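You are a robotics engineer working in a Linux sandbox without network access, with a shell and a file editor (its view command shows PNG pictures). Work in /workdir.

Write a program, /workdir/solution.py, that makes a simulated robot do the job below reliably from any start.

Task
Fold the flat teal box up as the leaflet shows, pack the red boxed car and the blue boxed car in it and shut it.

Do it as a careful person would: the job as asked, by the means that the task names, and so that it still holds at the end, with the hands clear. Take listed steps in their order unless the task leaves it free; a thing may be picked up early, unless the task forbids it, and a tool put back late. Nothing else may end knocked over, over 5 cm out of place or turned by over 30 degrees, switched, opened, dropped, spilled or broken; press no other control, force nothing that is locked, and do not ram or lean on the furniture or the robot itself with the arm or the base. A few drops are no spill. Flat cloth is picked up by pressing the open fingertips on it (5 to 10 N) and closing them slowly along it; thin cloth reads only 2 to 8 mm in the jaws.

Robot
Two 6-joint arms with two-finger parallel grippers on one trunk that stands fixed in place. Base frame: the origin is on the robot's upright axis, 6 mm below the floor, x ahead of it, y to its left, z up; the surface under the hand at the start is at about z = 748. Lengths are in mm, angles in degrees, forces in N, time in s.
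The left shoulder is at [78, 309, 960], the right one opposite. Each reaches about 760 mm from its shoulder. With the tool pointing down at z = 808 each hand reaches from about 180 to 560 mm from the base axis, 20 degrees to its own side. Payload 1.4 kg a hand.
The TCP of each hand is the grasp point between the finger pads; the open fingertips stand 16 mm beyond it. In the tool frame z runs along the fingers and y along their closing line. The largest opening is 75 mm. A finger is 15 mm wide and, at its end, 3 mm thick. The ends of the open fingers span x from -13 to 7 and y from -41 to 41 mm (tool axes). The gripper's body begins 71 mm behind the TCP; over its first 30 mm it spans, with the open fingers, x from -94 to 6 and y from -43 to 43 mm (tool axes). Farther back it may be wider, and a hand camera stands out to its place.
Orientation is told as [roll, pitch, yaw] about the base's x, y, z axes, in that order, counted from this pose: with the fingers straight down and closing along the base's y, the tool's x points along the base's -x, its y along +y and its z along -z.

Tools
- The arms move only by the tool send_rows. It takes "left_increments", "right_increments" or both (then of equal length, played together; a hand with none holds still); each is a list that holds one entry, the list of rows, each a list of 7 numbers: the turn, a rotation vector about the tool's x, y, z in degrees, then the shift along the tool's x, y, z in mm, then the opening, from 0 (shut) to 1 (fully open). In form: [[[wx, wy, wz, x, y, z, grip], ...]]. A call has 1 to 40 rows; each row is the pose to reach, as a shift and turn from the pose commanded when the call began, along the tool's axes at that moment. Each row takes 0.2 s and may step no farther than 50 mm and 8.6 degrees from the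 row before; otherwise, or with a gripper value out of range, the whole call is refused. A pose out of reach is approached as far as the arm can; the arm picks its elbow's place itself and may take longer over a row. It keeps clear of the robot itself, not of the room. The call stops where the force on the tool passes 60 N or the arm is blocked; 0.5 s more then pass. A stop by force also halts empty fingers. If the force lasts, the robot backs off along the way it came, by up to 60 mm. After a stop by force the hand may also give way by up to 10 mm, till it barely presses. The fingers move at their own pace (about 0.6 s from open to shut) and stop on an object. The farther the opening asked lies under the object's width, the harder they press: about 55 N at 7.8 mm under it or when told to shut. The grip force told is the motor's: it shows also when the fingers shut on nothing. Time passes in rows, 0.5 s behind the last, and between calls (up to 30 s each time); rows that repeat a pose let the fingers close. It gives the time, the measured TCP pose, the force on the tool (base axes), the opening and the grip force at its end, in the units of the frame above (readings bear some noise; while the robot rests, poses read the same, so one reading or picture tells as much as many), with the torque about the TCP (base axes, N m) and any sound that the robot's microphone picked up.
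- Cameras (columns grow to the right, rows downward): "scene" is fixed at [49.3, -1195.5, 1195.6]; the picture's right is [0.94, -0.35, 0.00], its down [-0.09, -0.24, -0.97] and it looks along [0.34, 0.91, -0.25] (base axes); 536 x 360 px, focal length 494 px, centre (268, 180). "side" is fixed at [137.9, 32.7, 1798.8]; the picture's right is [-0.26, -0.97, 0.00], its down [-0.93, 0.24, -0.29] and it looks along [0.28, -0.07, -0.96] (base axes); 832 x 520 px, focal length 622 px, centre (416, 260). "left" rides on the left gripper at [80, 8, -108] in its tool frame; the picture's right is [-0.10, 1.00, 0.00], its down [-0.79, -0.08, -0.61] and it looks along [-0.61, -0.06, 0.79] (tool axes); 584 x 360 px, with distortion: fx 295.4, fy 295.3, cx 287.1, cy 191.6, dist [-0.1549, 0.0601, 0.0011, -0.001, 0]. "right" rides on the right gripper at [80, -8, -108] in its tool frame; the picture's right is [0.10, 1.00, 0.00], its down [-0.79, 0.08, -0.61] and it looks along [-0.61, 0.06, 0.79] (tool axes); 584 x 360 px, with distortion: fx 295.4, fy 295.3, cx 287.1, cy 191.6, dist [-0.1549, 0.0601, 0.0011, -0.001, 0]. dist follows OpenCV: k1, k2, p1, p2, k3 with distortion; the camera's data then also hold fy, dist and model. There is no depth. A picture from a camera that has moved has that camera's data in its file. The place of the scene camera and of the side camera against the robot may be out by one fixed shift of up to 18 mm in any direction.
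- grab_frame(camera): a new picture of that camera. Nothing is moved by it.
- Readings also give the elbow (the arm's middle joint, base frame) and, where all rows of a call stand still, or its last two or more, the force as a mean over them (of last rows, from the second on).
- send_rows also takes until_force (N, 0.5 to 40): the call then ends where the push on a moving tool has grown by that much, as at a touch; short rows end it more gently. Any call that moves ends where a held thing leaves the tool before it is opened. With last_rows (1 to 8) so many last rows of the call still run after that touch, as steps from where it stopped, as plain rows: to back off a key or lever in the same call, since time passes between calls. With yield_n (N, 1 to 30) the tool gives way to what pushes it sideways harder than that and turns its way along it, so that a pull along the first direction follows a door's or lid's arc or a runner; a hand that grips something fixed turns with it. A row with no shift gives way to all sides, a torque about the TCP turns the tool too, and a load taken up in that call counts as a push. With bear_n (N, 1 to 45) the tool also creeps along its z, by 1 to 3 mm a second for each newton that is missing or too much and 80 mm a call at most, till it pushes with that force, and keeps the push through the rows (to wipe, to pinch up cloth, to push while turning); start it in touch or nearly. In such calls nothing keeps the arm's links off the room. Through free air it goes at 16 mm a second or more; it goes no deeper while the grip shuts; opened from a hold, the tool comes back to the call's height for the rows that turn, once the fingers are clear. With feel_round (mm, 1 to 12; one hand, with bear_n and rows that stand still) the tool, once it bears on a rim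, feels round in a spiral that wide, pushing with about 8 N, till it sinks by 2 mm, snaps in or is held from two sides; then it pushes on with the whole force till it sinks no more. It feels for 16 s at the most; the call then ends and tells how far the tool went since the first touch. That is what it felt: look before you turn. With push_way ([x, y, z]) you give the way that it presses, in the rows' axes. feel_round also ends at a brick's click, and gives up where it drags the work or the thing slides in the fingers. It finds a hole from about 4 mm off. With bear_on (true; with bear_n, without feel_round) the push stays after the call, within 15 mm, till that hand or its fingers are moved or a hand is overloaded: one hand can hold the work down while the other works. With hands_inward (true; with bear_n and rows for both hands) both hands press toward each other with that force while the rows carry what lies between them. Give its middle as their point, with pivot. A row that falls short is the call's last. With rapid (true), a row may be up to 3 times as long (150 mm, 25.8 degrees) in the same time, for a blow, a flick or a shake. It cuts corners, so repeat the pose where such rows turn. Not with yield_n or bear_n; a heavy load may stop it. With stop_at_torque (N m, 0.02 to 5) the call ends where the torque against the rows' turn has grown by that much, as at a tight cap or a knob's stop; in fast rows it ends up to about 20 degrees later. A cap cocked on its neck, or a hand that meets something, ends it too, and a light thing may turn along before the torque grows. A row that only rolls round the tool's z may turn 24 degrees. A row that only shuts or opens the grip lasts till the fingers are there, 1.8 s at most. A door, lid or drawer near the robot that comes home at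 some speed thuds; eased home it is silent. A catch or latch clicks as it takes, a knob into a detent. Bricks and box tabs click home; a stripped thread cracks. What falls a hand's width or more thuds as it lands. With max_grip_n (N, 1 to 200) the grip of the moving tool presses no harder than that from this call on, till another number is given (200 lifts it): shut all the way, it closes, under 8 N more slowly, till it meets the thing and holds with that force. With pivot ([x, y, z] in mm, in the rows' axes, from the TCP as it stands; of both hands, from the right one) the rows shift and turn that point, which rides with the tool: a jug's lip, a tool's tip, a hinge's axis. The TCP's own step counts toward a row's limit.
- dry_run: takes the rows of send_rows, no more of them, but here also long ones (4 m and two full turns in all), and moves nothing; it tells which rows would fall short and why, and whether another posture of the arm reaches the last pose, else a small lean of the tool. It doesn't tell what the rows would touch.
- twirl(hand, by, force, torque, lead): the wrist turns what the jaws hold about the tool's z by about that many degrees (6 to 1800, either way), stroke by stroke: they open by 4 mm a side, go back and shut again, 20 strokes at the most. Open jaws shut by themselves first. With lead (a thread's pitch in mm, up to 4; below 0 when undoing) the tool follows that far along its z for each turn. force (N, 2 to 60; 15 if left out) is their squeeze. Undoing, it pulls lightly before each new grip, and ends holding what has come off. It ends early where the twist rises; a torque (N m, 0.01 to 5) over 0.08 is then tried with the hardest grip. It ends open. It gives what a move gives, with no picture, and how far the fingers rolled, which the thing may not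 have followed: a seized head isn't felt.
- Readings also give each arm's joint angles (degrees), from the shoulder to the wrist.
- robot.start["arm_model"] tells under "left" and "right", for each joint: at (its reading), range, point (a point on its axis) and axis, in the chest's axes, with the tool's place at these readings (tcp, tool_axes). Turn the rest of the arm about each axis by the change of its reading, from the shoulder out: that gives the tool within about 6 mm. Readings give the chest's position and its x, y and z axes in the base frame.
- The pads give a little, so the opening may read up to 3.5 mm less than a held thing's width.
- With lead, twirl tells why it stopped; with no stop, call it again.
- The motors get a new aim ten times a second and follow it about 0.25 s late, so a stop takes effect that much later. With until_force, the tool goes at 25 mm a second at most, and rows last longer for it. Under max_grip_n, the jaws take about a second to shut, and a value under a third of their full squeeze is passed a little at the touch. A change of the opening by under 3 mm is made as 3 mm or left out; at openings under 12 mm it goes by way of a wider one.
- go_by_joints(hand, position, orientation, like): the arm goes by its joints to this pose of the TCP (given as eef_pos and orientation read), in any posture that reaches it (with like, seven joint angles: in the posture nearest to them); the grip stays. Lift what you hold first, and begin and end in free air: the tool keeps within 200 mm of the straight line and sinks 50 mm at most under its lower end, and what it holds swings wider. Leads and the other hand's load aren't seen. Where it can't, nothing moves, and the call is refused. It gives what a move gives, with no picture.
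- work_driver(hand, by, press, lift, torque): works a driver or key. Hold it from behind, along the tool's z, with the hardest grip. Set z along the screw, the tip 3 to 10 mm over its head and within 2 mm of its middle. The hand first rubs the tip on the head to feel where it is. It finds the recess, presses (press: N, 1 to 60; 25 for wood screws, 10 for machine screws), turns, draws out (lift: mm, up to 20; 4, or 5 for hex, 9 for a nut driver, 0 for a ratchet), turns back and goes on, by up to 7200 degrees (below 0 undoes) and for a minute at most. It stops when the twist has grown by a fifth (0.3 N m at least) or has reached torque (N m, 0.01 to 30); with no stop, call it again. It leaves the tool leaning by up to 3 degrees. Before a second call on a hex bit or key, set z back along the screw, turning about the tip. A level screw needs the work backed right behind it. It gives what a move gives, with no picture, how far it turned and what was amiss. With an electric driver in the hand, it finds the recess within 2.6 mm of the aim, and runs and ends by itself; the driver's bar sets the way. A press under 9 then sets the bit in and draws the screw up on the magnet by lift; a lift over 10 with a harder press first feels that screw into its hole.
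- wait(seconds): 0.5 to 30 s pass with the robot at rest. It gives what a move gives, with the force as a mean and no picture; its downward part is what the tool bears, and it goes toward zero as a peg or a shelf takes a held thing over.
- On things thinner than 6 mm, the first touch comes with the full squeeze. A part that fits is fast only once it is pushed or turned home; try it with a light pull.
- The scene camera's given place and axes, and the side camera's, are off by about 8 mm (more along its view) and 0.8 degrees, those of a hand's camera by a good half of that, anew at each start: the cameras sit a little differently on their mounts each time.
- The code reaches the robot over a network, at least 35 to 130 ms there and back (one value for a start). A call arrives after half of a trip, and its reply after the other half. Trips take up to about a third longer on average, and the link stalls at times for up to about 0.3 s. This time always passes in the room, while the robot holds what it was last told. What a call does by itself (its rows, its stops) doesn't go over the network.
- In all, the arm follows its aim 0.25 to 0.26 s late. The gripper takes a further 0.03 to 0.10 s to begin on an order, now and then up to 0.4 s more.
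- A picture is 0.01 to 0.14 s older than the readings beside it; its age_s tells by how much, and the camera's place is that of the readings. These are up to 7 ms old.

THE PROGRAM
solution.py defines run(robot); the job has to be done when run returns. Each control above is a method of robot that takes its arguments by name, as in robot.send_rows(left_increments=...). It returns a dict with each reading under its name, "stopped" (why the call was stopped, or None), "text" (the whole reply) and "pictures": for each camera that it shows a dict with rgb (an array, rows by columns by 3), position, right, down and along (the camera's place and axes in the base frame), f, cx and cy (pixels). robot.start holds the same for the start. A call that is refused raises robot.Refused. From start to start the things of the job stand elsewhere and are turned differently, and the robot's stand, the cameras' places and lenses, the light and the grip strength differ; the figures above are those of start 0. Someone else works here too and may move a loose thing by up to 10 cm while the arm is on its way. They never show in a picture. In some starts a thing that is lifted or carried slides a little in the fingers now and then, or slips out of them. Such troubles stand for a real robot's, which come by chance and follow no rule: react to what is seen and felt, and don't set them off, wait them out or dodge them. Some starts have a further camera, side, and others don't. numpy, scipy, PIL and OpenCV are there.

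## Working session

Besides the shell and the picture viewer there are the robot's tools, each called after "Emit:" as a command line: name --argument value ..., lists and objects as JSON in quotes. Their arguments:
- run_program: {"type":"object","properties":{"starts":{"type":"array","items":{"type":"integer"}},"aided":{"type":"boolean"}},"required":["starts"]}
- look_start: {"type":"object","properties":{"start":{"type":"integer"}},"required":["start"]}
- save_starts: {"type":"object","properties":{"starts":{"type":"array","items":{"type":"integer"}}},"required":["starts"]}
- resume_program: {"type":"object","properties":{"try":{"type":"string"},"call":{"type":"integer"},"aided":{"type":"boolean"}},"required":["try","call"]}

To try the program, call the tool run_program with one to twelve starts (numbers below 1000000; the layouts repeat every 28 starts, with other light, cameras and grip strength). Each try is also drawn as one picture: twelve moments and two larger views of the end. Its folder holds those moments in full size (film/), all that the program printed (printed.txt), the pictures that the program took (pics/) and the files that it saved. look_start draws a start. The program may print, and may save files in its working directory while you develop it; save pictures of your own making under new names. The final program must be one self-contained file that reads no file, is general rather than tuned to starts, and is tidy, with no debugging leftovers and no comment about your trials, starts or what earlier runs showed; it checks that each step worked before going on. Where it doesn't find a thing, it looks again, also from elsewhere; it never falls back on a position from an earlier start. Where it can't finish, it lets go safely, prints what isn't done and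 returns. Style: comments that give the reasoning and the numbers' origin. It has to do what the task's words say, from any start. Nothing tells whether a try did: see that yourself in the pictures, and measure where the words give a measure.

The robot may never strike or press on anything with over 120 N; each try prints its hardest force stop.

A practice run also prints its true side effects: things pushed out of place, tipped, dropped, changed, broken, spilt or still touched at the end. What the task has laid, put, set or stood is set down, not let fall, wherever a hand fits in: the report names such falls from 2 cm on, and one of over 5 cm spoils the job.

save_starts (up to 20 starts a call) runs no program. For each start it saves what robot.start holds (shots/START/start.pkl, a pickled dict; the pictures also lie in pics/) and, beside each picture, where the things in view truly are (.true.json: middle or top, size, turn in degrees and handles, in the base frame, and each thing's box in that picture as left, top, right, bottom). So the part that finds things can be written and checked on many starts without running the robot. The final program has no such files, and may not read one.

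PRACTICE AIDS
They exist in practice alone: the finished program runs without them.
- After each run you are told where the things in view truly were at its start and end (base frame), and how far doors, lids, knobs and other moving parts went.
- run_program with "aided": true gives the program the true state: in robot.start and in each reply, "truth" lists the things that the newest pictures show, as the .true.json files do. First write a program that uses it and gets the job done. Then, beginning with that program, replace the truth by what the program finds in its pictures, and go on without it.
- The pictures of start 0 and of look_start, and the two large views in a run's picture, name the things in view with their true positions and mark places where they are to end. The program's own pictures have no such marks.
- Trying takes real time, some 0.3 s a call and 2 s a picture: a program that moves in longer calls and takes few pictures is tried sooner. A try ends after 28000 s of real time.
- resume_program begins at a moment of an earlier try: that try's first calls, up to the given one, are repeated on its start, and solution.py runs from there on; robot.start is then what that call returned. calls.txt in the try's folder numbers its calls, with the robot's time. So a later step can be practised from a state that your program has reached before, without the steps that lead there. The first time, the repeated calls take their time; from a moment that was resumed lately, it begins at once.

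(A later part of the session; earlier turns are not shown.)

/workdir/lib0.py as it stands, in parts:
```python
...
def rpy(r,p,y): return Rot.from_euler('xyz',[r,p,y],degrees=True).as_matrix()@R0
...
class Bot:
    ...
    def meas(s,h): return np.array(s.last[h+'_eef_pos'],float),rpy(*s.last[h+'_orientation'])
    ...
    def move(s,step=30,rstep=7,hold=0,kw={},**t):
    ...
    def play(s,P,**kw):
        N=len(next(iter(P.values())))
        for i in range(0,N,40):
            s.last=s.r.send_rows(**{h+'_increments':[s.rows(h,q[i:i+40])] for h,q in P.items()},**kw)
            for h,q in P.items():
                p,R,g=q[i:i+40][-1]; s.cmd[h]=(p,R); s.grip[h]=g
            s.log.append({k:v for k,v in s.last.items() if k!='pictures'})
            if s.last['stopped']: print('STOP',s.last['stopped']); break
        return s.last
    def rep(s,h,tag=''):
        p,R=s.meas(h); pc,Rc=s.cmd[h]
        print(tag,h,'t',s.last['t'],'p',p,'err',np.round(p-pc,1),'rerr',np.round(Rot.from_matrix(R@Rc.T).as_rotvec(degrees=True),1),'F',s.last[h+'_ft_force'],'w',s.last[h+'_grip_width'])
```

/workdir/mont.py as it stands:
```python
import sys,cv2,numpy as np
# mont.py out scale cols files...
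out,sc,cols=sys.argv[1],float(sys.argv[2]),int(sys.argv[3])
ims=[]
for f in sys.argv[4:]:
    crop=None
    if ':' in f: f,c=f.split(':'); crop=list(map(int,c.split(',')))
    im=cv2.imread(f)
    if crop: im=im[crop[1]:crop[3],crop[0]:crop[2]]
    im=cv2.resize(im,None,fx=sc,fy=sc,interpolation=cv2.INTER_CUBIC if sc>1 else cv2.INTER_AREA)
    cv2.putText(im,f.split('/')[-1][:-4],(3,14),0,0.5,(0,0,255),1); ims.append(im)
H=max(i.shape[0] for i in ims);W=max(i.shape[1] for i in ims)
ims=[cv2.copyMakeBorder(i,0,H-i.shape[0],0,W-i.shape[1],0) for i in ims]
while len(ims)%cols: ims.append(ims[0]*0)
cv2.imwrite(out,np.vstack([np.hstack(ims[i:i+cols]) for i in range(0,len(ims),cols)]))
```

View /workdir/v/a.png

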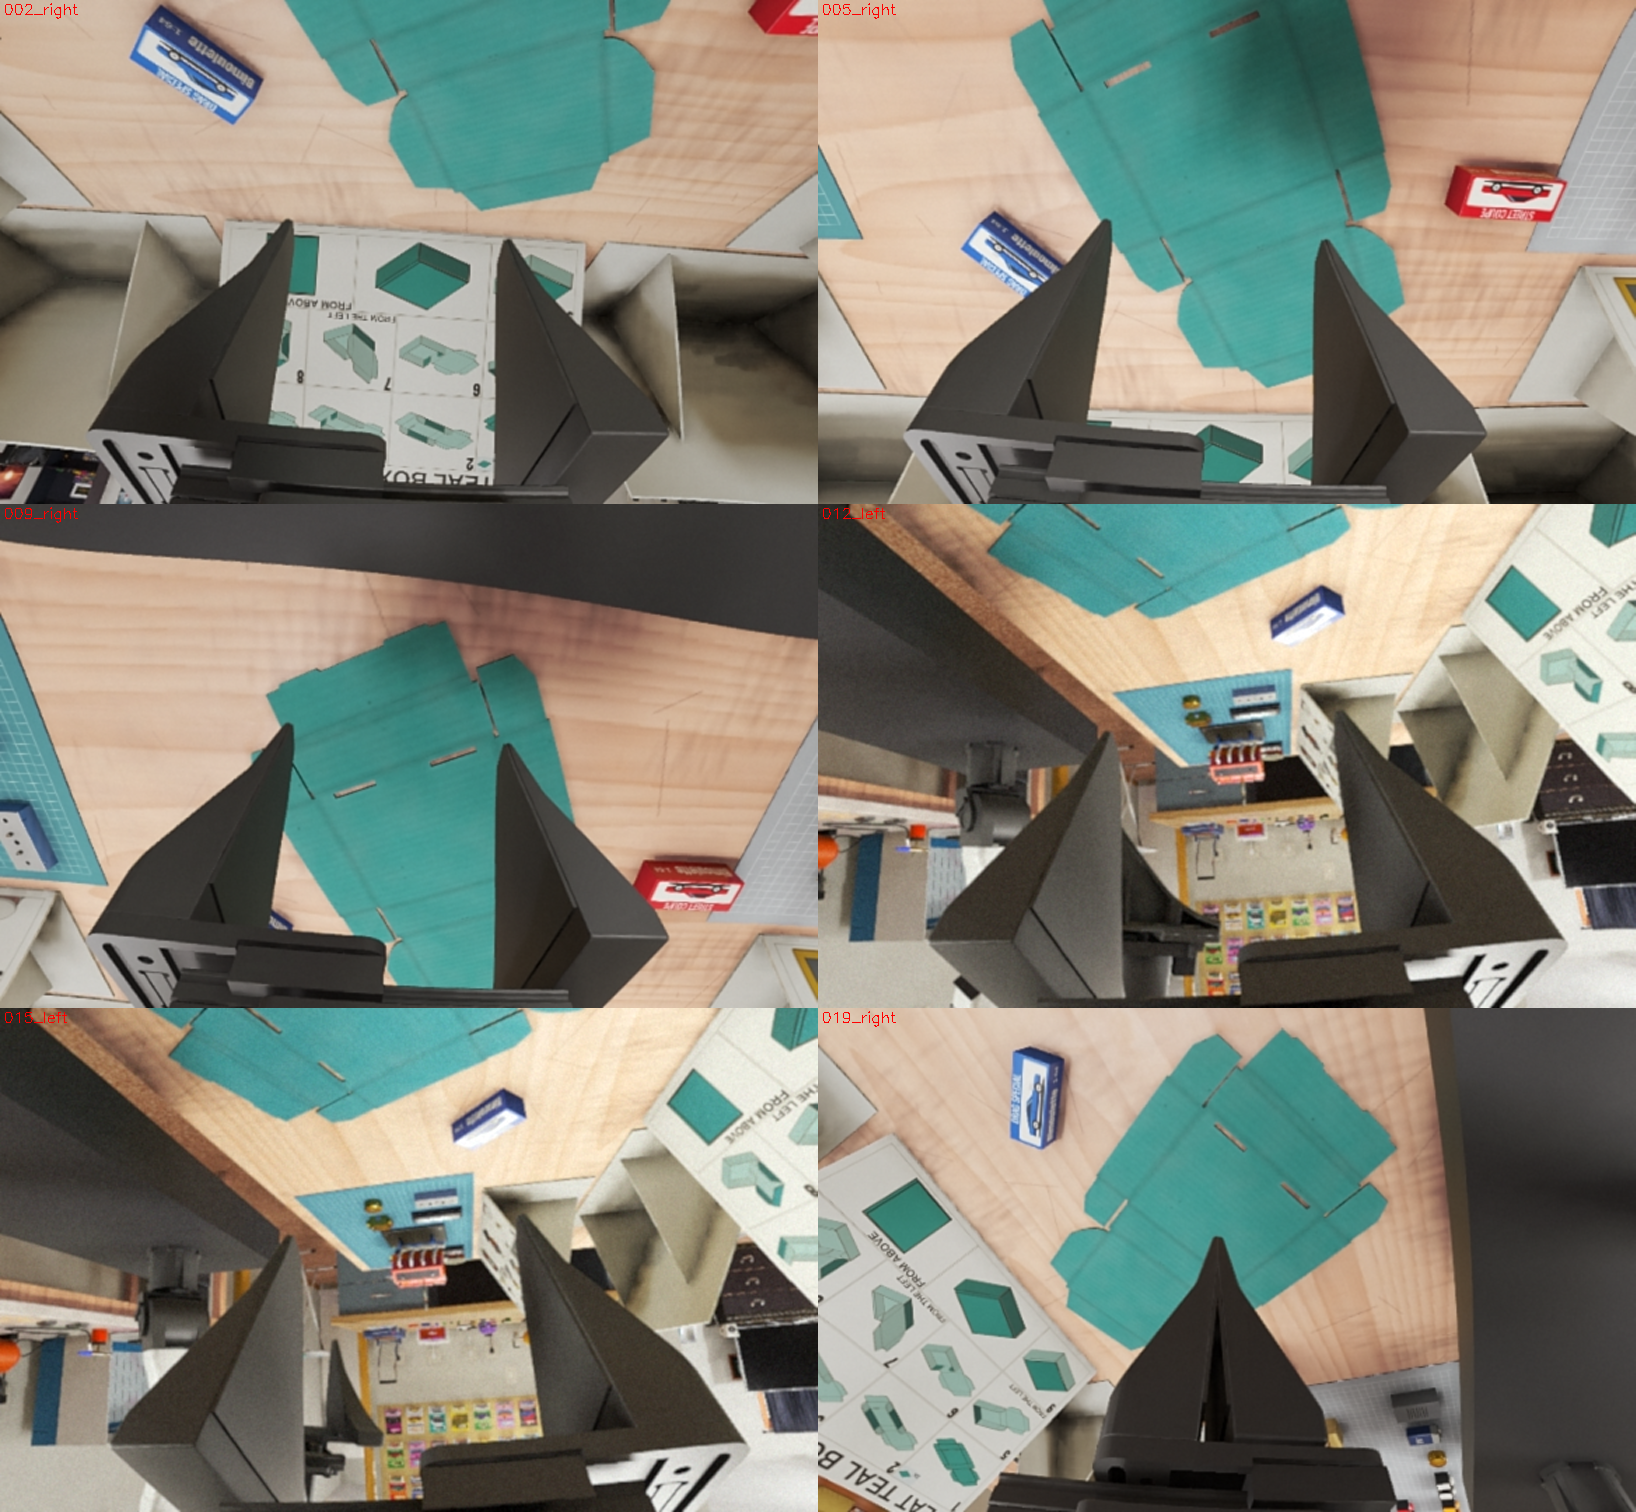

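```bash
cd /workdir; cat >> lib0.py <<'E'
def rotv(a,deg):
    a=np.array(a,float); return Rot.from_rotvec(a/np.linalg.norm(a)*np.radians(deg)).as_matrix()
class Kin:
    def __init__(s,start,h):
        m=start['arm_model'][h]; s.idx=[0,1,3,4,5,6]
        s.at=np.array(m['at'])[s.idx]; s.rng=np.array(m['range'])[s.idx]
        s.pt=np.array(m['point'])[s.idx]+start['chest position']; ax=np.array(m['axis'])[s.idx]; s.ax=ax/np.linalg.norm(ax,axis=1)[:,None]
        s.tcp=np.array(m['tcp'])+start['chest position']; s.R=Rot.from_matrix(np.array(m['tool_axes']).T).as_matrix()
    def fk(s,q,full=False):
        R=np.eye(3);t=np.zeros(3);P=[];A=[]
        for i in range(6):
            P.append(R@s.pt[i]+t);A.append(R@s.ax[i])
            a=s.ax[i];th=np.radians(q[i]-s.at[i]);K=np.array([[0,-a[2],a[1]],[a[2],0,-a[0]],[-a[1],a[0],0]])
            Ri=np.eye(3)+np.sin(th)*K+(1-np.cos(th))*K@K
            t=R@(s.pt[i]-Ri@s.pt[i])+t;R=R@Ri
        p=R@s.tcp+t
        return (p,R@s.R,np.array(P),np.array(A)) if full else (p,R@s.R)
    def jac(s,q):
        p,R,P,A=s.fk(q,True); return np.vstack([np.cross(A,p-P).T,A.T])
    def ik(s,p,R,q=None):
        q=np.array([0,30,90,60,90,0.]) if q is None else np.array(q,float)
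        for it in range(60):
            pp,RR,P,A=s.fk(q,True)
            e=np.r_[p-pp,200*Rot.from_matrix(R@RR.T).as_rotvec()]
            if np.linalg.norm(e)<0.05: break
            J=np.vstack([np.cross(A,pp-P).T,200*A.T])
            d=np.degrees(np.linalg.solve(J.T@J+25*np.eye(6),J.T@e))
            q=q+d*min(1,20/np.abs(d).max())
        return q,np.linalg.norm(e),np.minimum(q-s.rng[:,0],s.rng[:,1]-q).min()
E
python3 -c "
from lib0 import *
np.set_printoptions(precision=1,suppress=True,linewidth=150)
d=pickle.load(open('shots/0/start.pkl','rb'))
k=Kin(d,'right')
print(k.ik(np.array([419.5,-61,961.2]),rpy(.4,-25,0)))
for p,o in (([400,-100,760],(0,0,0)),([400,-100,760],(0,0,90)),([400,-100,760],(0,0,180)),([400,-100,760],(0,0,-90)),([400,-100,760],(50,0,0)),([400,-100,760],(-50,0,0)),([400,-100,760],(0,40,0)),([400,-100,760],(0,-50,0)),([220,0,760],(0,-50,0)),([220,0,760],(0,40,0)),([620,0,760],(0,0,0)),([620,0,760],(0,-30,0)),([420,-100,900],(0,0,0)),([420,-100,900],(0,0,90))):
  print(p,o,k.ik(np.array(p,float),rpy(*o)))
k=Kin(d,'left')
for p,o in (([420,100,900],(0,-20,-90)),([400,120,950],(0,-45,-90))):
  print(p,o,k.ik(np.array(p,float),rpy(*o)))
"

```

```text
(array([ 35.8,  24. ,  80.1,  55. , 104. ,  33.2]), np.float64(0.004910319579511793), np.float64(33.0234594986668))
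[400, -100, 760] (0, 0, 0) (array([27.5, 48.9, 86.8, 44.3, 90. , 27.5]), np.float64(0.001127676217912544), np.float64(43.65004847676759))
[400, -100, 760] (0, 0, 90) (array([ 35.7,  46.2,  92. ,  41.8,  90. , -54.3]), np.float64(0.0317357940110008), np.float64(46.155544028388654))
[400, -100, 760] (0, 0, 180) (array([ 34. ,  35.8, 111.5,  32.7,  90. , 214. ]), np.float64(0.008267442083420508), np.float64(-96.04816571883191))
[400, -100, 760] (0, 0, -90) (array([ 24.6,  38.5, 106.5,  35. ,  90. , 114.6]), np.float64(0.005513432630132046), np.float64(3.3639266822930836))
[400, -100, 760] (50, 0, 0) (array([ 10.7,  48.2, 106.7,  12.6,  41.2,  16.4]), np.float64(0.00019495081813624654), np.float64(39.16626791720479))
[400, -100, 760] (-50, 0, 0) (array([ 40.5,  99.8,   1.1, 116.4, 125.7,  52.8]), np.float64(14.886376809528647), np.float64(-28.355925599114755))
[400, -100, 760] (0, 40, 0) (array([ 22.5,  93.3,  15.4, 107.9,  75.6,  18. ]), np.float64(32.72900831317506), np.float64(-19.85338563853047))
[400, -100, 760] (0, -50, 0) (array([ 39.7,  31.6, 137.6, -31.8, 119.3,  28.1]), np.float64(9.373718924676252e-05), np.float64(37.403038531700446))
[220, 0, 760] (0, -50, 0) (array([ 78.5,  30.9, 130.9,   4.9, 138.6,  72.5]), np.float64(0.00017793729536012365), np.float64(39.3552509999042))
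[220, 0, 760] (0, 40, 0) (array([44.9, 64.9, 75.1, 70.7, 63. , 37.4]), np.float64(0.0009045445710582449), np.float64(17.296220854833052))
[620, 0, 760] (0, 0, 0) (array([26.4, 87.9, 10. , 77.7, 90. , 26.7]), np.float64(126.06204597647171), np.float64(8.0))
[620, 0, 760] (0, -30, 0) (array([ 30.2,  82. ,  23.3,  47.6, 104.5,  26.7]), np.float64(27.23001082218889), np.float64(21.281435806089444))
[420, -100, 900] (0, 0, 0) (array([26.3, 42.7, 64.2, 73.1, 90. , 26.3]), np.float64(0.002068102449513666), np.float64(14.877756573804149))
[420, -100, 900] (0, 0, 90) (array([ 34.1,  38.4,  71.4,  70.2,  90. , -55.9]), np.float64(0.02866460495187326), np.float64(17.78325505422599))
[420, 100, 900] (0, -20, -90) (array([ 27.1,  28.2,  86.6,  55.8,  72.3, -61.4]), np.float64(0.0003028103870208509), np.float64(32.21454524164243))
[400, 120, 950] (0, -45, -90) (array([ 15.4,  14.4,  99.7,  51. ,  47. , -68.7]), np.float64(0.009112493314563784), np.float64(36.99248298962846))
```

```bash
cd /workdir; cat > solution.py <<'E'
import sys; sys.path.insert(0,'/workdir')
from lib0 import *
def run(robot):
    b=Bot(robot); pics=[]
    def g(c):
        r=robot.grab_frame(camera=c); pics.append((c,r['pictures'][c],b.log[-1]))
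    b.move(left=([300,200,1000],rpy(0,-30,-40),1),right=([430,-60,960],rpy(0,-50,0),1))
    b.move(right=([520,-60,930],rpy(0,-50,0),1)); g('right')
    b.move(right=([340,-120,900],rpy(0,0,0),1),left=([340,70,950],rpy(0,-65,-90),1)); b.rep('left');b.rep('right');g('left')
    for y,gr in ((45,1),(90,1),(90,0),(135,0),(0,0),(-60,0),(-60,1)):
        b.move(right=([340,-120,900],rpy(0,0,y),gr),hold=4); b.rep('right'); g('left')
    pickle.dump(pics,open('pics.pkl','wb'))
E
```

```text
(no output)
```

Emit:
run_program --starts '[0]'

```text
start 0: the program ran to its end; ended at 29 s after 19 calls; force stops 0; side effects: none; picture: runs/004_start0/film.png
truly, at the start (base frame, mm): flat teal box middle [366.0, -64.0, 747.0], turned -62.0 degrees; boxed car middle [387.0, 179.0, 760.0], turned -87.0 degrees; flat teal box inside top [367.0, -63.0, 749.0], turned -62.0 degrees; boxed car middle [489.0, -230.0, 760.0], turned -131.0 degrees; square mast middle [350.0, 336.0, 830.0], turned -86.0 degrees; crank pulley middle [318.0, -469.0, 755.0], turned -86.0 degrees; carburetor middle [319.0, -549.0, 758.0], turned -86.0 degrees; start tree base middle [333.0, 505.0, 766.0], turned -86.0 degrees; knurled top nut middle [192.0, 440.0, 757.0], turned -176.0 degrees; block battery middle [207.0, 366.0, 756.0], turned -86.0 degrees; white lamp pod middle [182.0, 529.0, 758.0], turned -86.0 degrees; battery cover middle [213.0, 286.0, 759.0], turned -86.0 degrees; intake manifold middle [428.0, -461.0, 758.0], turned -86.0 degrees; finned valve cover middle [429.0, -541.0, 755.0], turned -86.0 degrees; start tree leaflet middle [531.0, 519.0, 879.0], turned -86.0 degrees; flat teal box right front ear middle [330.0, -194.0, 747.0], turned to -0.0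 degrees (shut 90.0, open 0.0)
truly, at the end (base frame, mm): flat teal box middle [366.0, -64.0, 747.0], turned -62.0 degrees; boxed car middle [387.0, 179.0, 760.0], turned -87.0 degrees; flat teal box inside top [367.0, -63.0, 749.0], turned -62.0 degrees; boxed car middle [489.0, -230.0, 760.0], turned -131.0 degrees; flat teal box front wall middle [286.0, -107.0, 747.0], turned to -0.0 degrees (shut 90.0, open 0.0); flat teal box right front ear middle [330.0, -194.0, 747.0], turned to -0.0 degrees (shut 90.0, open 0.0); flat teal box right side middle [412.0, -151.0, 747.0], turned to 0.0 degrees (shut 90.0, open 0.0); flat teal box wall top middle [264.0, -119.0, 747.0], turned to -0.0 degrees (shut 90.0, open 0.0); flat teal box inner wall middle [242.0, -130.0, 747.0], turned to 0.0 degrees (shut 90.0, open 0.0); flat teal box left side middle [320.0, 22.0, 747.0], turned to 0.0 degrees (shut 90.0, open 0.0); flat teal box left back ear middle [399.0, 65.0, 747.0], turned to 0.0 degrees (shut 90.0, open 0.0); flat teal box left front ear middle [238.0, -21.0, 747.0], turned to -0.0 degrees (shut 90.0, open 0.0); flat teal box back wall middle [446.0, -22.0, 747.0], turned to -0.0 degrees (shut 90.0, open 0.0); flat teal box right back ear middle [491.0, -108.0, 747.0], turned to 0.0 degrees (shut 90.0, open 0.0); flat teal box left lid wing middle [482.0, 98.0, 747.0], turned to 0.0 degrees (shut 90.0, open 0.0); flat teal box lid middle [521.0, 19.0, 747.0], turned to -0.0 degrees (shut 90.0, open 0.0)
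truly, parts that move: flat teal box right front ear turns from 90 (shut) to 0 (open) degrees: -0 at the start, -0 to -0 on the way, -0 at the end; flat teal box back wall turns from 90 (shut) to 0 (open) degrees: -0 at the start, -0 to -0 on the way, -0 at the end; flat teal box right back ear turns from 90 (shut) to 0 (open) degrees: 0 at the start, 0 to 0 on the way, 0 at the end; flat teal box right side turns from 90 (shut) to 0 (open) degrees: 0 at the start, 0 to 0 on the way, 0 at the end; flat teal box lid turns from 90 (shut) to 0 (open) degrees: -0 at the start, -0 to -0 on the way, -0 at the end; flat teal box right lid wing turns from 90 (shut) to 0 (open) degrees: 0 at the start, 0 to 0 on the way, 0 at the end; flat teal box left back ear turns from 90 (shut) to 0 (open) degrees: 0 at the start, 0 to 0 on the way, 0 at the end; flat teal box left side turns from 90 (shut) to 0 (open) degrees: 0 at the start, 0 to 0 on the way, 0 at the end
 left t 7.5 p [338.5  72.  948.6] err [-1.5  2.  -1.4] rerr [0.4 0.3 0.4] F [-0.5, 3.0, 2.9] w 75.0
 right t 7.5 p [ 342.3 -119.7  901.2] err [2.3 0.3 1.2] rerr [-0.  -0.8 -0.2] F [1.9, 0.7, 1.3] w 75.0
 right t 10.3 p [ 341.8 -120.3  900.1] err [ 1.8 -0.3  0.1] rerr [ 0.1 -0.2 -0.4] F [2.7, 0.4, 0.7] w 75.0
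 right t 13.1 p [ 340.7 -121.2  898.6] err [ 0.7 -1.2 -1.4] rerr [-0.4  0.3 -0.4] F [1.6, 1.0, -0.1] w 75.0
 right t 15.3 p [ 339.8 -121.5  898.8] err [-0.2 -1.5 -1.2] rerr [-0.4  0.3 -0.2] F [0.5, 0.9, 0.1] w 0.0
 right t 18.1 p [ 340.6 -120.3  898.6] err [ 0.6 -0.3 -1.4] rerr [-0.4  0.4 -0.2] F [0.6, 0.4, 1.1] w 0.0
 right t 23.5 p [ 339.9 -119.4  898.2] err [-0.1  0.6 -1.8] rerr [-0.3  0.3  0.4] F [1.9, 1.3, -0.4] w 0.0
 right t 26.7 p [ 339.3 -120.2  898.7] err [-0.7 -0.2 -1.3] rerr [-0.2  0.3  0.3] F [0.1, 0.3, -0.5] w 0.0
 right t 28.7 p [ 339.5 -120.4  899.1] err [-0.5 -0.4 -0.9] rerr [-0.1  0.2  0.1] F [-1.5, 0.0, -0.9] w 74.8
```

```bash
cd /workdir; P=runs/004_start0/pics; ls $P/*.png; python3 mont.py v/a.png 1.0 3 $(ls $P/0*_right.png $P/0*_left.png | grep -v 000_)
```

```text
runs/004_start0/pics/000_left.png
runs/004_start0/pics/000_right.png
runs/004_start0/pics/000_scene.png
runs/004_start0/pics/000_side.png
runs/004_start0/pics/004_right.png
runs/004_start0/pics/006_left.png
runs/004_start0/pics/009_left.png
runs/004_start0/pics/011_left.png
runs/004_start0/pics/013_left.png
runs/004_start0/pics/016_left.png
runs/004_start0/pics/019_left.png
runs/004_start0/pics/021_left.png
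runs/004_start0/pics/024_left.png
```

View /workdir/v/a.png

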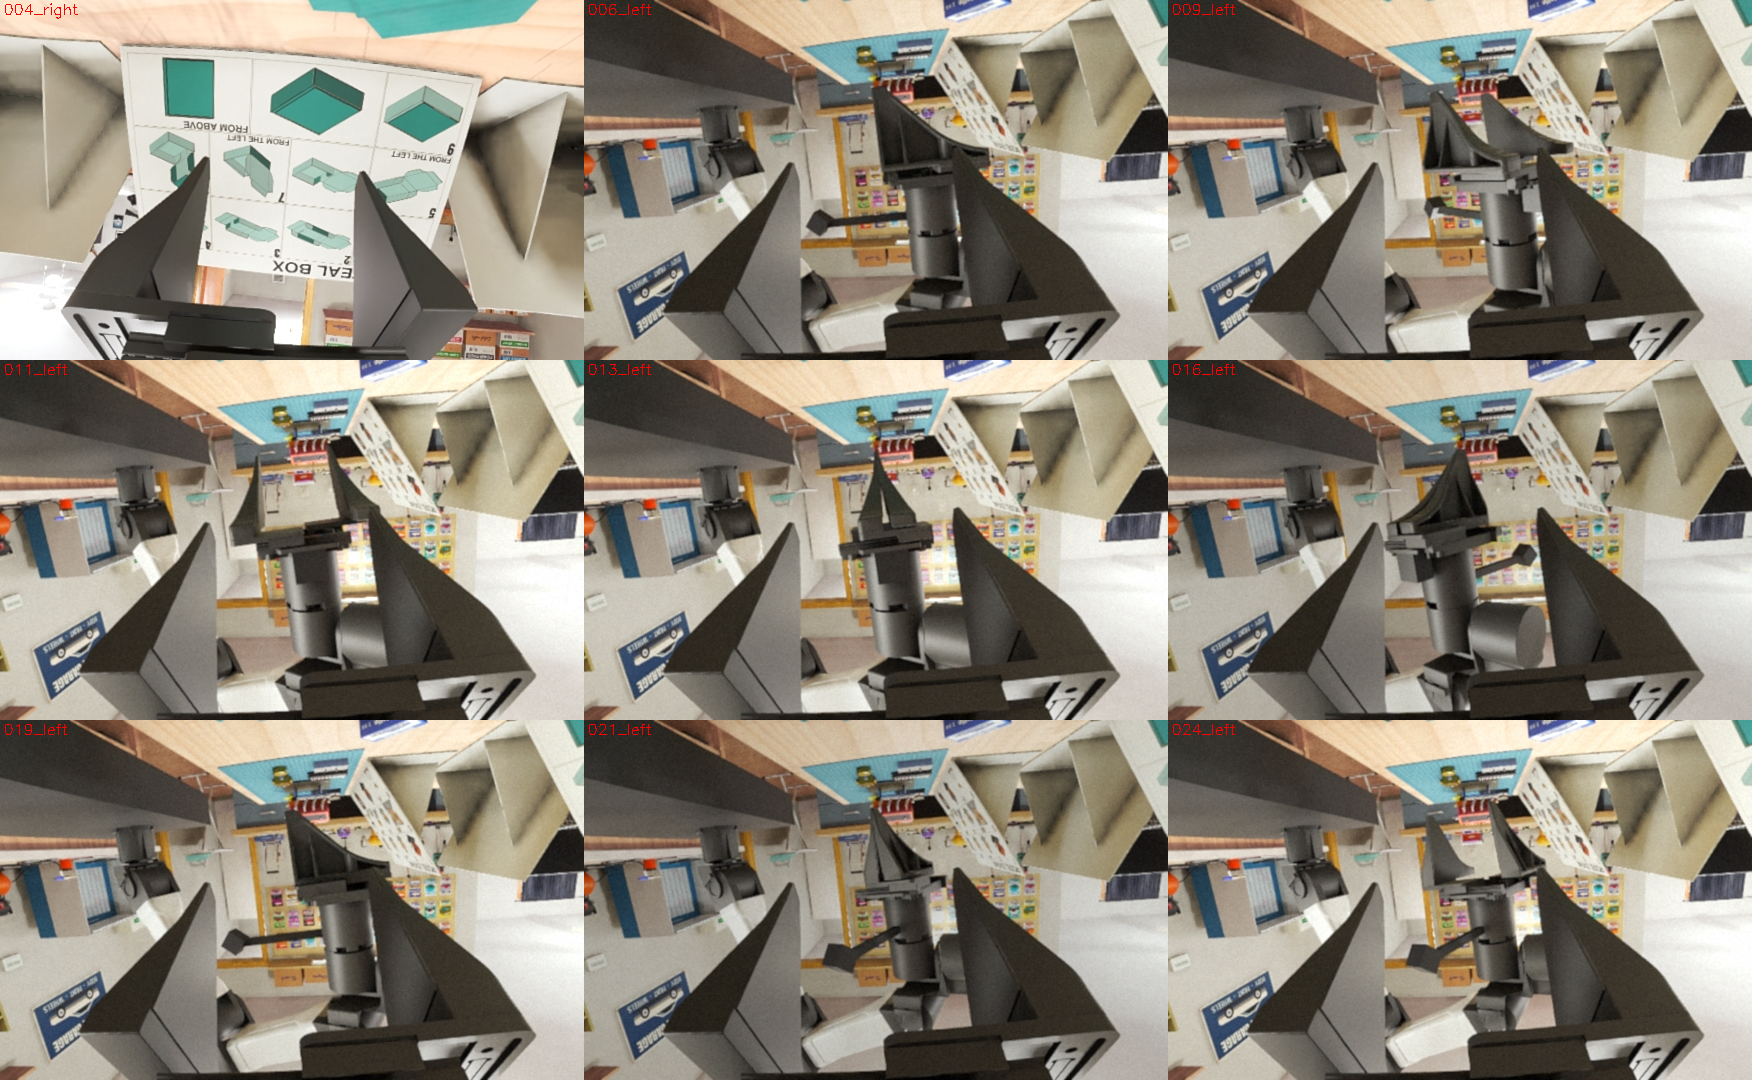

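```bash
cd /workdir; cat >> lib0.py <<'E'
import cv2
def project(c,P):
    P=np.asarray(P,float)-c['position']
    z=P@c['along']; x=P@c['right']/z; y=P@c['down']/z
    if 'dist' in c:
        k1,k2,p1,p2,k3=c['dist']; r=np.minimum(x*x+y*y,3); d=1+k1*r+k2*r*r
        x,y=x*d+2*p1*x*y+p2*(r+2*x*x),y*d+p1*(r+2*y*y)+2*p2*x*y
    return np.stack([c['f']*x+c['cx'],c.get('fy',c['f'])*y+c['cy']],-1)
def rectify(c,o,ex,ey,xr,yr,k=4,grid=10):
    X,Y=np.meshgrid(np.arange(xr[0],xr[1],1/k),np.arange(yr[0],yr[1],1/k))
    uv=project(c,np.array(o)+X[...,None]*np.array(ex)+Y[...,None]*np.array(ey)).astype(np.float32)
    im=cv2.remap(np.ascontiguousarray(c['rgb'][:,:,::-1]),uv[...,0]-.5,uv[...,1]-.5,cv2.INTER_CUBIC)
    if grid:
        o2=im.copy()
        for x in range(int(np.ceil(xr[0]/grid))*grid,xr[1],grid):
            cv2.line(o2,(int((x-xr[0])*k),0),(int((x-xr[0])*k),9999),(0,255,255) if x%50 else (0,0,255),1)
            if x%20==0: cv2.putText(im,str(x),(int((x-xr[0])*k)+1,10),0,.35,(0,255,0),1);cv2.putText(o2,str(x),(int((x-xr[0])*k)+1,10),0,.35,(0,255,0),1)
        for y in range(int(np.ceil(yr[0]/grid))*grid,yr[1],grid):
            cv2.line(o2,(0,int((y-yr[0])*k)),(9999,int((y-yr[0])*k)),(0,255,255) if y%50 else (0,0,255),1)
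            if y%20==0: cv2.putText(im,str(y),(0,int((y-yr[0])*k)),0,.35,(0,255,0),1);cv2.putText(o2,str(y),(0,int((y-yr[0])*k)),0,.35,(0,255,0),1)
        im=cv2.addWeighted(im,.75,o2,.25,0)
    return im
E
python3 -c "
from lib0 import *
P=pickle.load(open('runs/004_start0/pics.pkl','rb'))
ims=[]
for i,ax in ((6,0),(4,1),(3,1)):
    _,c,l=P[i]; p=np.array(l['right_eef_pos']); R=rpy(*l['right_orientation'])
    c['rgb']=(255*(c['rgb']/255.)**0.6).astype(np.uint8)
    ims.append(rectify(c,p,R[:,ax],R[:,2],(-120,110) if ax==0 else (-90,90),(-190,40),k=3))
cv2.imwrite('v/a.png',np.hstack(ims))
"
```

```text
(no output)
```

View /workdir/v/a.png

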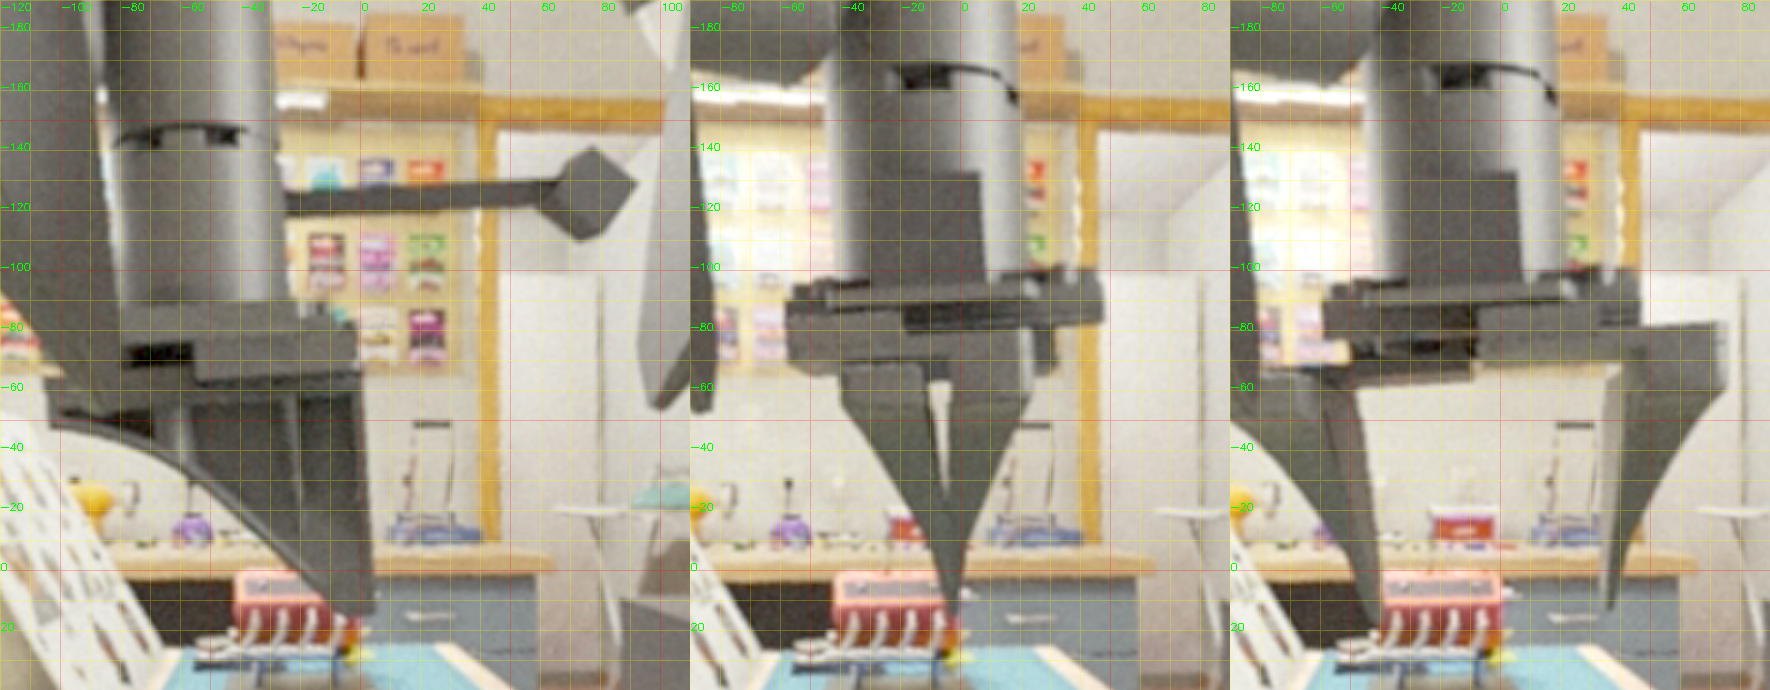

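```bash
cd /workdir; cat > avg.py <<'E'
from lib0 import *
import json,glob
acc=[];ms=[]
k=3
ref=None
for s in [0,4,5,6,8,1,9,10,11,12,13,15,16,17,18,20,21,23,26]:
    d=pickle.load(open(f'shots/{s}/start.pkl','rb'))
    b=[t for t in json.load(open(f'shots/{s}/pics/000_side.true.json'))['things'] if t['name']=='flat teal box']
    if not b: continue
    b=b[0];a=np.radians(b['yaw']+90); ex=np.array([np.cos(a),np.sin(a),0]);ey=np.array([np.sin(a),-np.cos(a),0])
    im=rectify(d['pictures']['side'],np.array(b['centre'])+[0,0,1.5],ex,ey,(-210,320),(-160,160),k=k,grid=0).astype(np.float32)
    t=(np.minimum(im[...,0],im[...,1])-im[...,2])/(im.sum(2)+30)
    m=np.clip(t/0.08,0,1).astype(np.float32)
    if ref is None: ref=m
    W=np.eye(2,3,dtype=np.float32)
    try:
        _,W=cv2.findTransformECC(cv2.GaussianBlur(ref,(0,0),12),cv2.GaussianBlur(m,(0,0),12),W,cv2.MOTION_EUCLIDEAN)
        cc,W=cv2.findTransformECC(ref,m,W,cv2.MOTION_AFFINE)
    except Exception as e: print(s,'fail');continue
    print(s,round(cc,3),end='; ')
    if cc>0.98: acc.append((im,W))
Wm=np.vstack([np.median([w for _,w in acc],0),[0,0,1]])
A=np.median([cv2.warpAffine(im,(np.vstack([W,[0,0,1]])@np.linalg.inv(Wm))[:2],im.shape[1::-1],flags=cv2.WARP_INVERSE_MAP|cv2.INTER_CUBIC) for im,W in acc],0)
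np.save('avg.npy',A)
E
python3 avg.py; python3 -c "
from lib0 import *
A=np.load('avg.npy').clip(0,255).astype(np.uint8);k=3;o=A.copy()
for x in range(-200,320,10):
    cv2.line(o,((x+210)*k,0),((x+210)*k,9999),(0,255,255) if x%50 else (0,0,255),1)
    if x%20==0:cv2.putText(A,str(x),((x+210)*k,12),0,.4,(0,0,0),1)
for y in range(-150,160,10):
    cv2.line(o,(0,(y+160)*k),(9999,(y+160)*k),(0,255,255) if y%50 else (0,0,255),1)
    if y%20==0:cv2.putText(A,str(-y),(0,(y+160)*k),0,.4,(0,0,0),1)
cv2.imwrite('v/a.png',cv2.addWeighted(A,.8,o,.2,0))
"
```

```text
0 1.0; 4 0.997; 5 0.993; 6 0.988; 8 0.998; 1 0.988; 9 0.991; 10 0.997; 11 0.995; 12 0.921; 13 0.97; 15 0.983; 16 0.941; 17 0.997; 18 0.994; 20 0.993; 21 0.992; 23 0.992; 26 0.993; 
```

View /workdir/v/a.png

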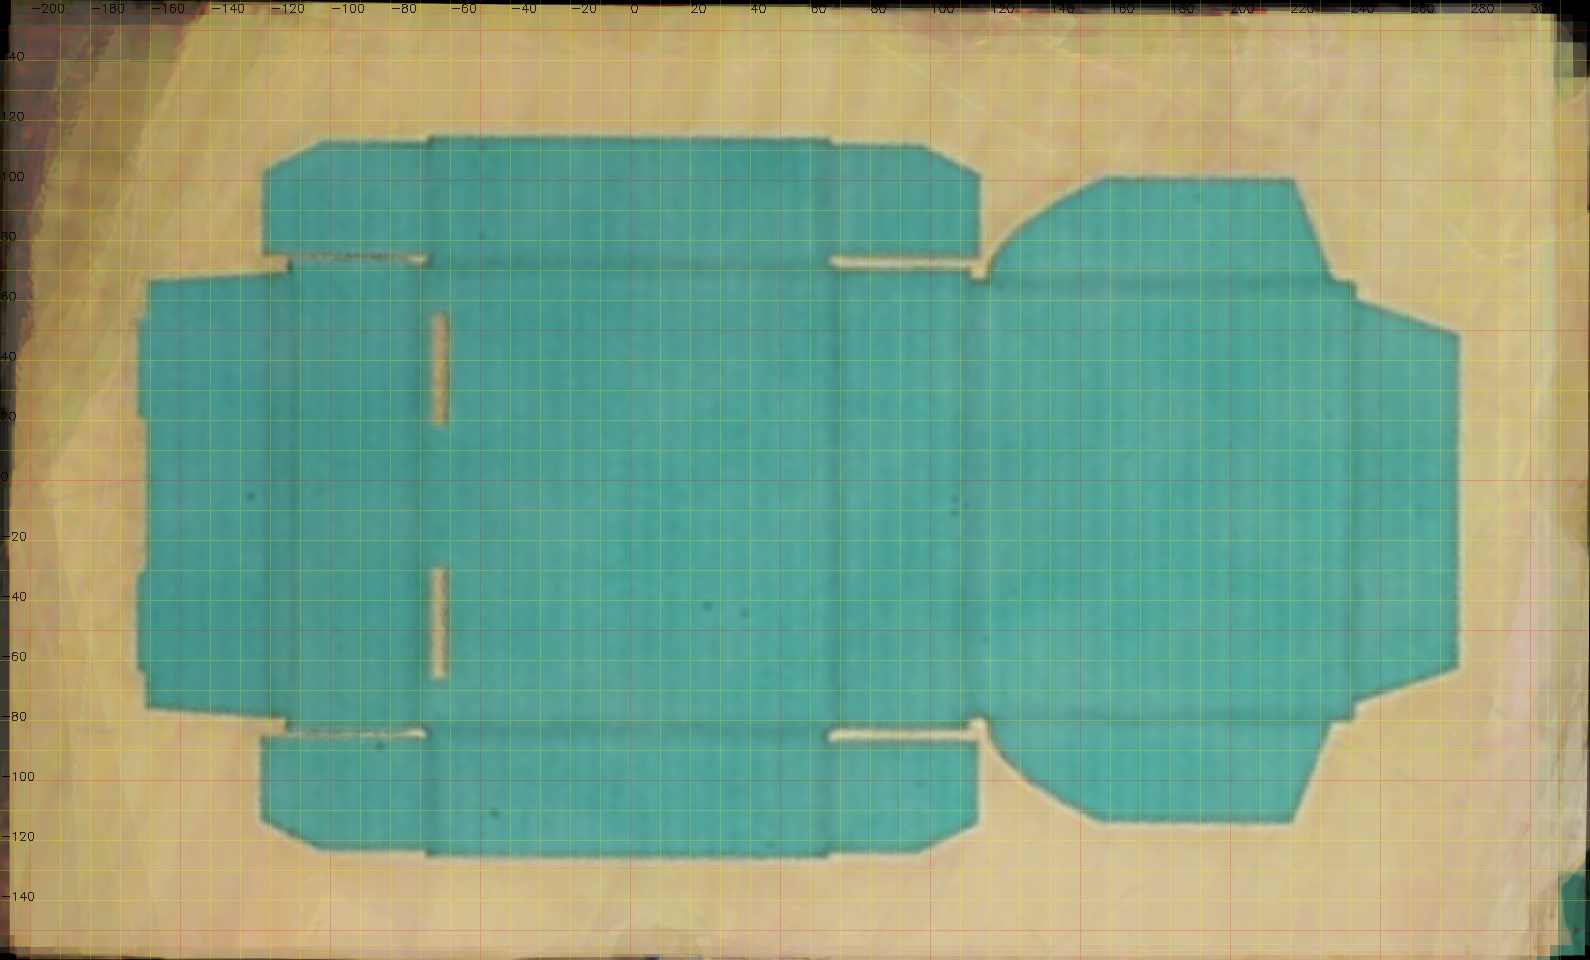

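```bash
cd /workdir; cat >> lib0.py <<'E'
SHORT={'left side':'LS','right side':'RS','left front ear':'LFE','right front ear':'RFE','left back ear':'LBE','right back ear':'RBE','front wall':'FW','wall top':'WT','inner wall':'IW','back wall':'BW','lid':'LID','left lid wing':'LW','right lid wing':'RW','lid flap':'FL'}
def truth(r):
    o={}
    for t in r.get('truth',[]):
        n=t['name']
        if n=='flat teal box': o['box']=[*t['centre'],t['yaw']+90,t['tilt']]
        elif n[14:] in SHORT and abs(t['now'])>0.4: o[SHORT[n[14:]]]=t['now']
    return o
def boxframe(r):
    t=[t for t in r['truth'] if t['name']=='flat teal box'][0]
    return np.array([*t['centre'][:2],t['centre'][2]-1.5]),rotv([0,0,1],t['yaw']+90)
E
cat > solution.py <<'E'
import sys; sys.path.insert(0,'/workdir')
from lib0 import *
def run(robot):
    b=Bot(robot); o,B=boxframe(robot.start)
    def at(uvz,R,pt,g):
        R=B@R; return (o+B@np.array(uvz,float)-R@np.array(pt,float),R,g)
    def rel(h,pt):
        p,R=b.meas(h); return np.round(B.T@(p+R@np.array(pt)-o),1)
    def T(tag,h='right',pt=(0,-39,16)): print(tag,rel(h,pt),b.last[h+'_ft_force'],truth(b.last))
    RL=rpy(-20,0,0); RR=rpy(50,0,0); lo=(0,-39,16); tip=(0,0,16)
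    b.move(left=at((0,60,180),RL,tip,0),right=at((0,-140,180),RR,lo,1))
    b.move(left=at((0,60,20),RL,tip,0),right=at((0,-135,20),RR,lo,1))
    robot.grab_frame(camera='side')
    r=b.move(left=at((0,60,-15),RL,tip,0),step=3,kw=dict(until_force=5)); print(r['text'][:300]); T('Ltouch','left',tip)
    b.cmd['left']=b.meas('left')
    r=b.move(left=(*b.cmd['left'],0),hold=5,kw=dict(bear_n=10,bear_on=True,push_way=list(b.cmd['left'][1].T@[0,0,-1]))); print(r['text'][-300:]); T('Lbear','left',tip)
    r=b.move(right=at((0,-135,-15),RR,lo,1),step=3,kw=dict(until_force=3)); T('Rtouch')
    b.cmd['right']=b.meas('right')
    z0=rel('right',lo)[2]
    robot.grab_frame(camera='right')
    for v in (-128,-122,-118,-114):
        b.move(right=at((0,v,z0),RR,lo,1),step=3); T('slide')
    robot.grab_frame(camera='right');robot.grab_frame(camera='side')
    for v,z in ((-114,4),(-113,8),(-111,14),(-105,20),(-95,25),(-85,30),(-79,30)):
        b.move(right=at((0,v,z0+z),RR,lo,1),step=3); T('lift')
    robot.grab_frame(camera='right');robot.grab_frame(camera='side')
    b.move(right=at((0,-135,z0+30),RR,lo,1),step=10); T('back')
    robot.grab_frame(camera='right')
E
```

```text
(no output)
```

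Emit:
run_program --starts '[6]' --aided true

```text
start 6: the program ran to its end; ended at 24 s after 24 calls; force stops 0; side effects: car box is still touched; picture: runs/005_start6/film.png
truly, at the start (base frame, mm): flat teal box middle [438.0, -33.0, 737.0], turned -83.0 degrees; boxed car middle [379.0, 178.0, 750.0], turned -63.0 degrees; flat teal box inside top [440.0, -33.0, 738.0], turned -83.0 degrees; boxed car middle [303.0, -311.0, 751.0], turned -69.0 degrees; carburetor middle [279.0, -494.0, 747.0], turned -96.0 degrees; block battery middle [338.0, 425.0, 745.0], turned -96.0 degrees; knurled top nut middle [337.0, 501.0, 746.0], turned 174.0 degrees; battery cover middle [329.0, 346.0, 747.0], turned -96.0 degrees; crank pulley middle [293.0, -415.0, 744.0], turned -96.0 degrees; square mast middle [473.0, 370.0, 815.0], turned -96.0 degrees; white lamp pod middle [344.0, 591.0, 747.0], turned -96.0 degrees; finned valve cover middle [388.0, -506.0, 745.0], turned -96.0 degrees; intake manifold middle [402.0, -427.0, 746.0], turned -96.0 degrees; start tree base middle [487.0, 539.0, 754.0], turned -96.0 degrees; model engine leaflet middle [551.0, -656.0, 868.0], turned -96.0 degrees
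truly, at the end (base frame, mm): flat teal box middle [438.0, -34.0, 737.0], turned -83.0 degrees; boxed car middle [379.0, 178.0, 750.0], turned -63.0 degrees; flat teal box inside top [440.0, -33.0, 738.0], turned -83.0 degrees; boxed car middle [303.0, -311.0, 751.0], turned -69.0 degrees; flat teal box left side middle [427.0, 64.0, 737.0], turned to 0.0 degrees (shut 90.0, open 0.0); flat teal box right side middle [450.0, -131.0, 737.0], turned to 0.0 degrees (shut 90.0, open 0.0); flat teal box left front ear middle [334.0, 52.0, 737.0], turned to 0.0 degrees (shut 90.0, open 0.0); flat teal box left back ear middle [516.0, 74.0, 737.0], turned to 0.0 degrees (shut 90.0, open 0.0); flat teal box front wall middle [348.0, -45.0, 737.0], turned to 0.0 degrees (shut 90.0, open 0.0); flat teal box back wall middle [529.0, -23.0, 737.0], turned to 0.0 degrees (shut 90.0, open 0.0); flat teal box right front ear middle [358.0, -142.0, 737.0], turned to 0.0 degrees (shut 90.0, open 0.0); flat teal box wall top middle [324.0, -48.0, 737.0], turned to -0.0 degrees (shut 90.0, open 0.0); flat teal box right back ear middle [540.0, -120.0, 737.0], turned to 0.0 degrees (shut 90.0, open 0.0); flat teal box inner wall middle [299.0, -51.0, 737.0], turned to -0.0 degrees (shut 90.0, open 0.0); flat teal box left lid wing middle [605.0, 75.0, 737.0], turned to 0.0 degrees (shut 90.0, open 0.0); flat teal box lid middle [613.0, -12.0, 737.0], turned to -0.0 degrees (shut 90.0, open 0.0)
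truly, parts that move: flat teal box left side turns from 90 (shut) to 0 (open) degrees: 0 at the start, 0 to 0 on the way, 0 at the end; flat teal box left front ear turns from 90 (shut) to 0 (open) degrees: -0 at the start, -0 to -0 on the way, 0 at the end; flat teal box right side turns from 90 (shut) to 0 (open) degrees: 0 at the start, 0 to 0 on the way, 0 at the end; flat teal box left back ear turns from 90 (shut) to 0 (open) degrees: 0 at the start, 0 to 0 on the way, 0 at the end; flat teal box front wall turns from 90 (shut) to 0 (open) degrees: -0 at the start, -0 to -0 on the way, 0 at the end; flat teal box back wall turns from 90 (shut) to 0 (open) degrees: -0 at the start, -0 to -0 on the way, 0 at the end; flat teal box wall top turns from 90 (shut) to 0 (open) degrees: -0 at the start, -0 to -0 on the way, -0 at the end; flat teal box right front ear turns from 90 (shut) to 0 (open) degrees: -0 at the start, -0 to -0 on the way, 0 at the end
STOP stopped in row 5 (left hand): the force on the tool changed by as much as was asked; the commanded pose now lies on the row's line, as far along as the tool got
t: 7.1
left_eef_pos: [429.9, 32.0, 763.3]
left_orientation: [-19.7, -0.2, 7.2]
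left_ft_force: [1.6, -0.8, -0.6]
left_torque: [0.01, -0.04, 0.01]
left_grip_width: 0.0
left_finger_force: 44.6
left_joint angles: [27.0, 51.4, 0.0, 84.1, 33.0, 73.9, 35.8]
left_elbow: [261.1, 197.0, 1125.2]
right_eef_pos:
Ltouch [-0.  60.1 12.7] [1.6, -0.8, -0.6] {'box': [438.0, -33.0, 737.0, 7.0, 0]}
dth: 75.1
right_finger_force: 0.1
right_joint angles: [2.9, 57.0, 0.0, 76.1, 51.4, 40.6, -6.2]
right_elbow: [301.0, -288.0, 1103.8]
left joints allow a turn about the tool's z of: [160.0, -80.0]
chest position: [-0.1, 0.1, 960.0]
chest axes: [[1.0, 0.0, 0.0001], [0.0, 1.0, 0.0], [-0.0001, 0.0, 1.0]]
Lbear [-0.9 60.  -0.6] [-2.4, 2.0, 5.0] {'box': [438.0, -33.0, 737.0, 7.0, 0]}
STOP stopped in row 2 (right hand): the force on the tool changed by as much as was asked; the commanded pose now lies on the row's line, as far along as the tool got
Rtouch [   3.7 -138.2   23.2] [-1.9, 0.3, 0.3] {'box': [438.0, -33.0, 737.0, 7.0, 0]}
slide [  -0.  -128.3   20.5] [2.4, -0.2, -0.8] {'box': [438.0, -33.0, 737.0, 7.0, 0]}
slide [  -1.7 -122.8   20. ] [9.1, -2.2, -1.9] {'box': [438.0, -33.0, 737.0, 7.0, 0]}
slide [  -2.4 -118.4   20.3] [3.9, -0.5, -0.6] {'box': [438.0, -33.0, 737.0, 7.0, 0]}
slide [  -2.3 -115.5   19.2] [1.5, -0.2, -0.9] {'box': [438.0, -33.0, 737.0, 7.0, 0]}
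lift [  -2.  -114.1   22.8] [2.7, -0.9, -2.0] {'box': [438.0, -33.0, 737.0, 7.0, 0]}
lift [  -0.5 -114.2   25.5] [1.9, -0.3, -2.1] {'box': [438.0, -33.0, 737.0, 7.0, 0]}
lift [   0.  -111.1   31.4] [2.2, -0.1, -1.6] {'box': [438.0, -34.0, 737.0, 7.0, 0]}
lift [  -0.8 -106.3   36.2] [1.3, -0.9, -1.4] {'box': [438.0, -34.0, 737.0, 7.0, 0]}
lift [ -0.8 -95.9  44. ] [3.0, 0.0, -0.8] {'box': [438.0, -34.0, 737.0, 7.0, 0]}
lift [ -2.1 -85.   48.6] [2.7, -1.2, -1.5] {'box': [438.0, -34.0, 737.0, 7.0, 0]}
lift [ -2.5 -78.8  48.2] [0.0, 0.0, -1.2] {'box': [438.0, -34.0, 737.0, 7.0, 0]}
back [   0.8 -134.3   52.8] [-3.6, 1.4, -0.3] {'box': [438.0, -34.0, 737.0, 7.0, 0]}
```

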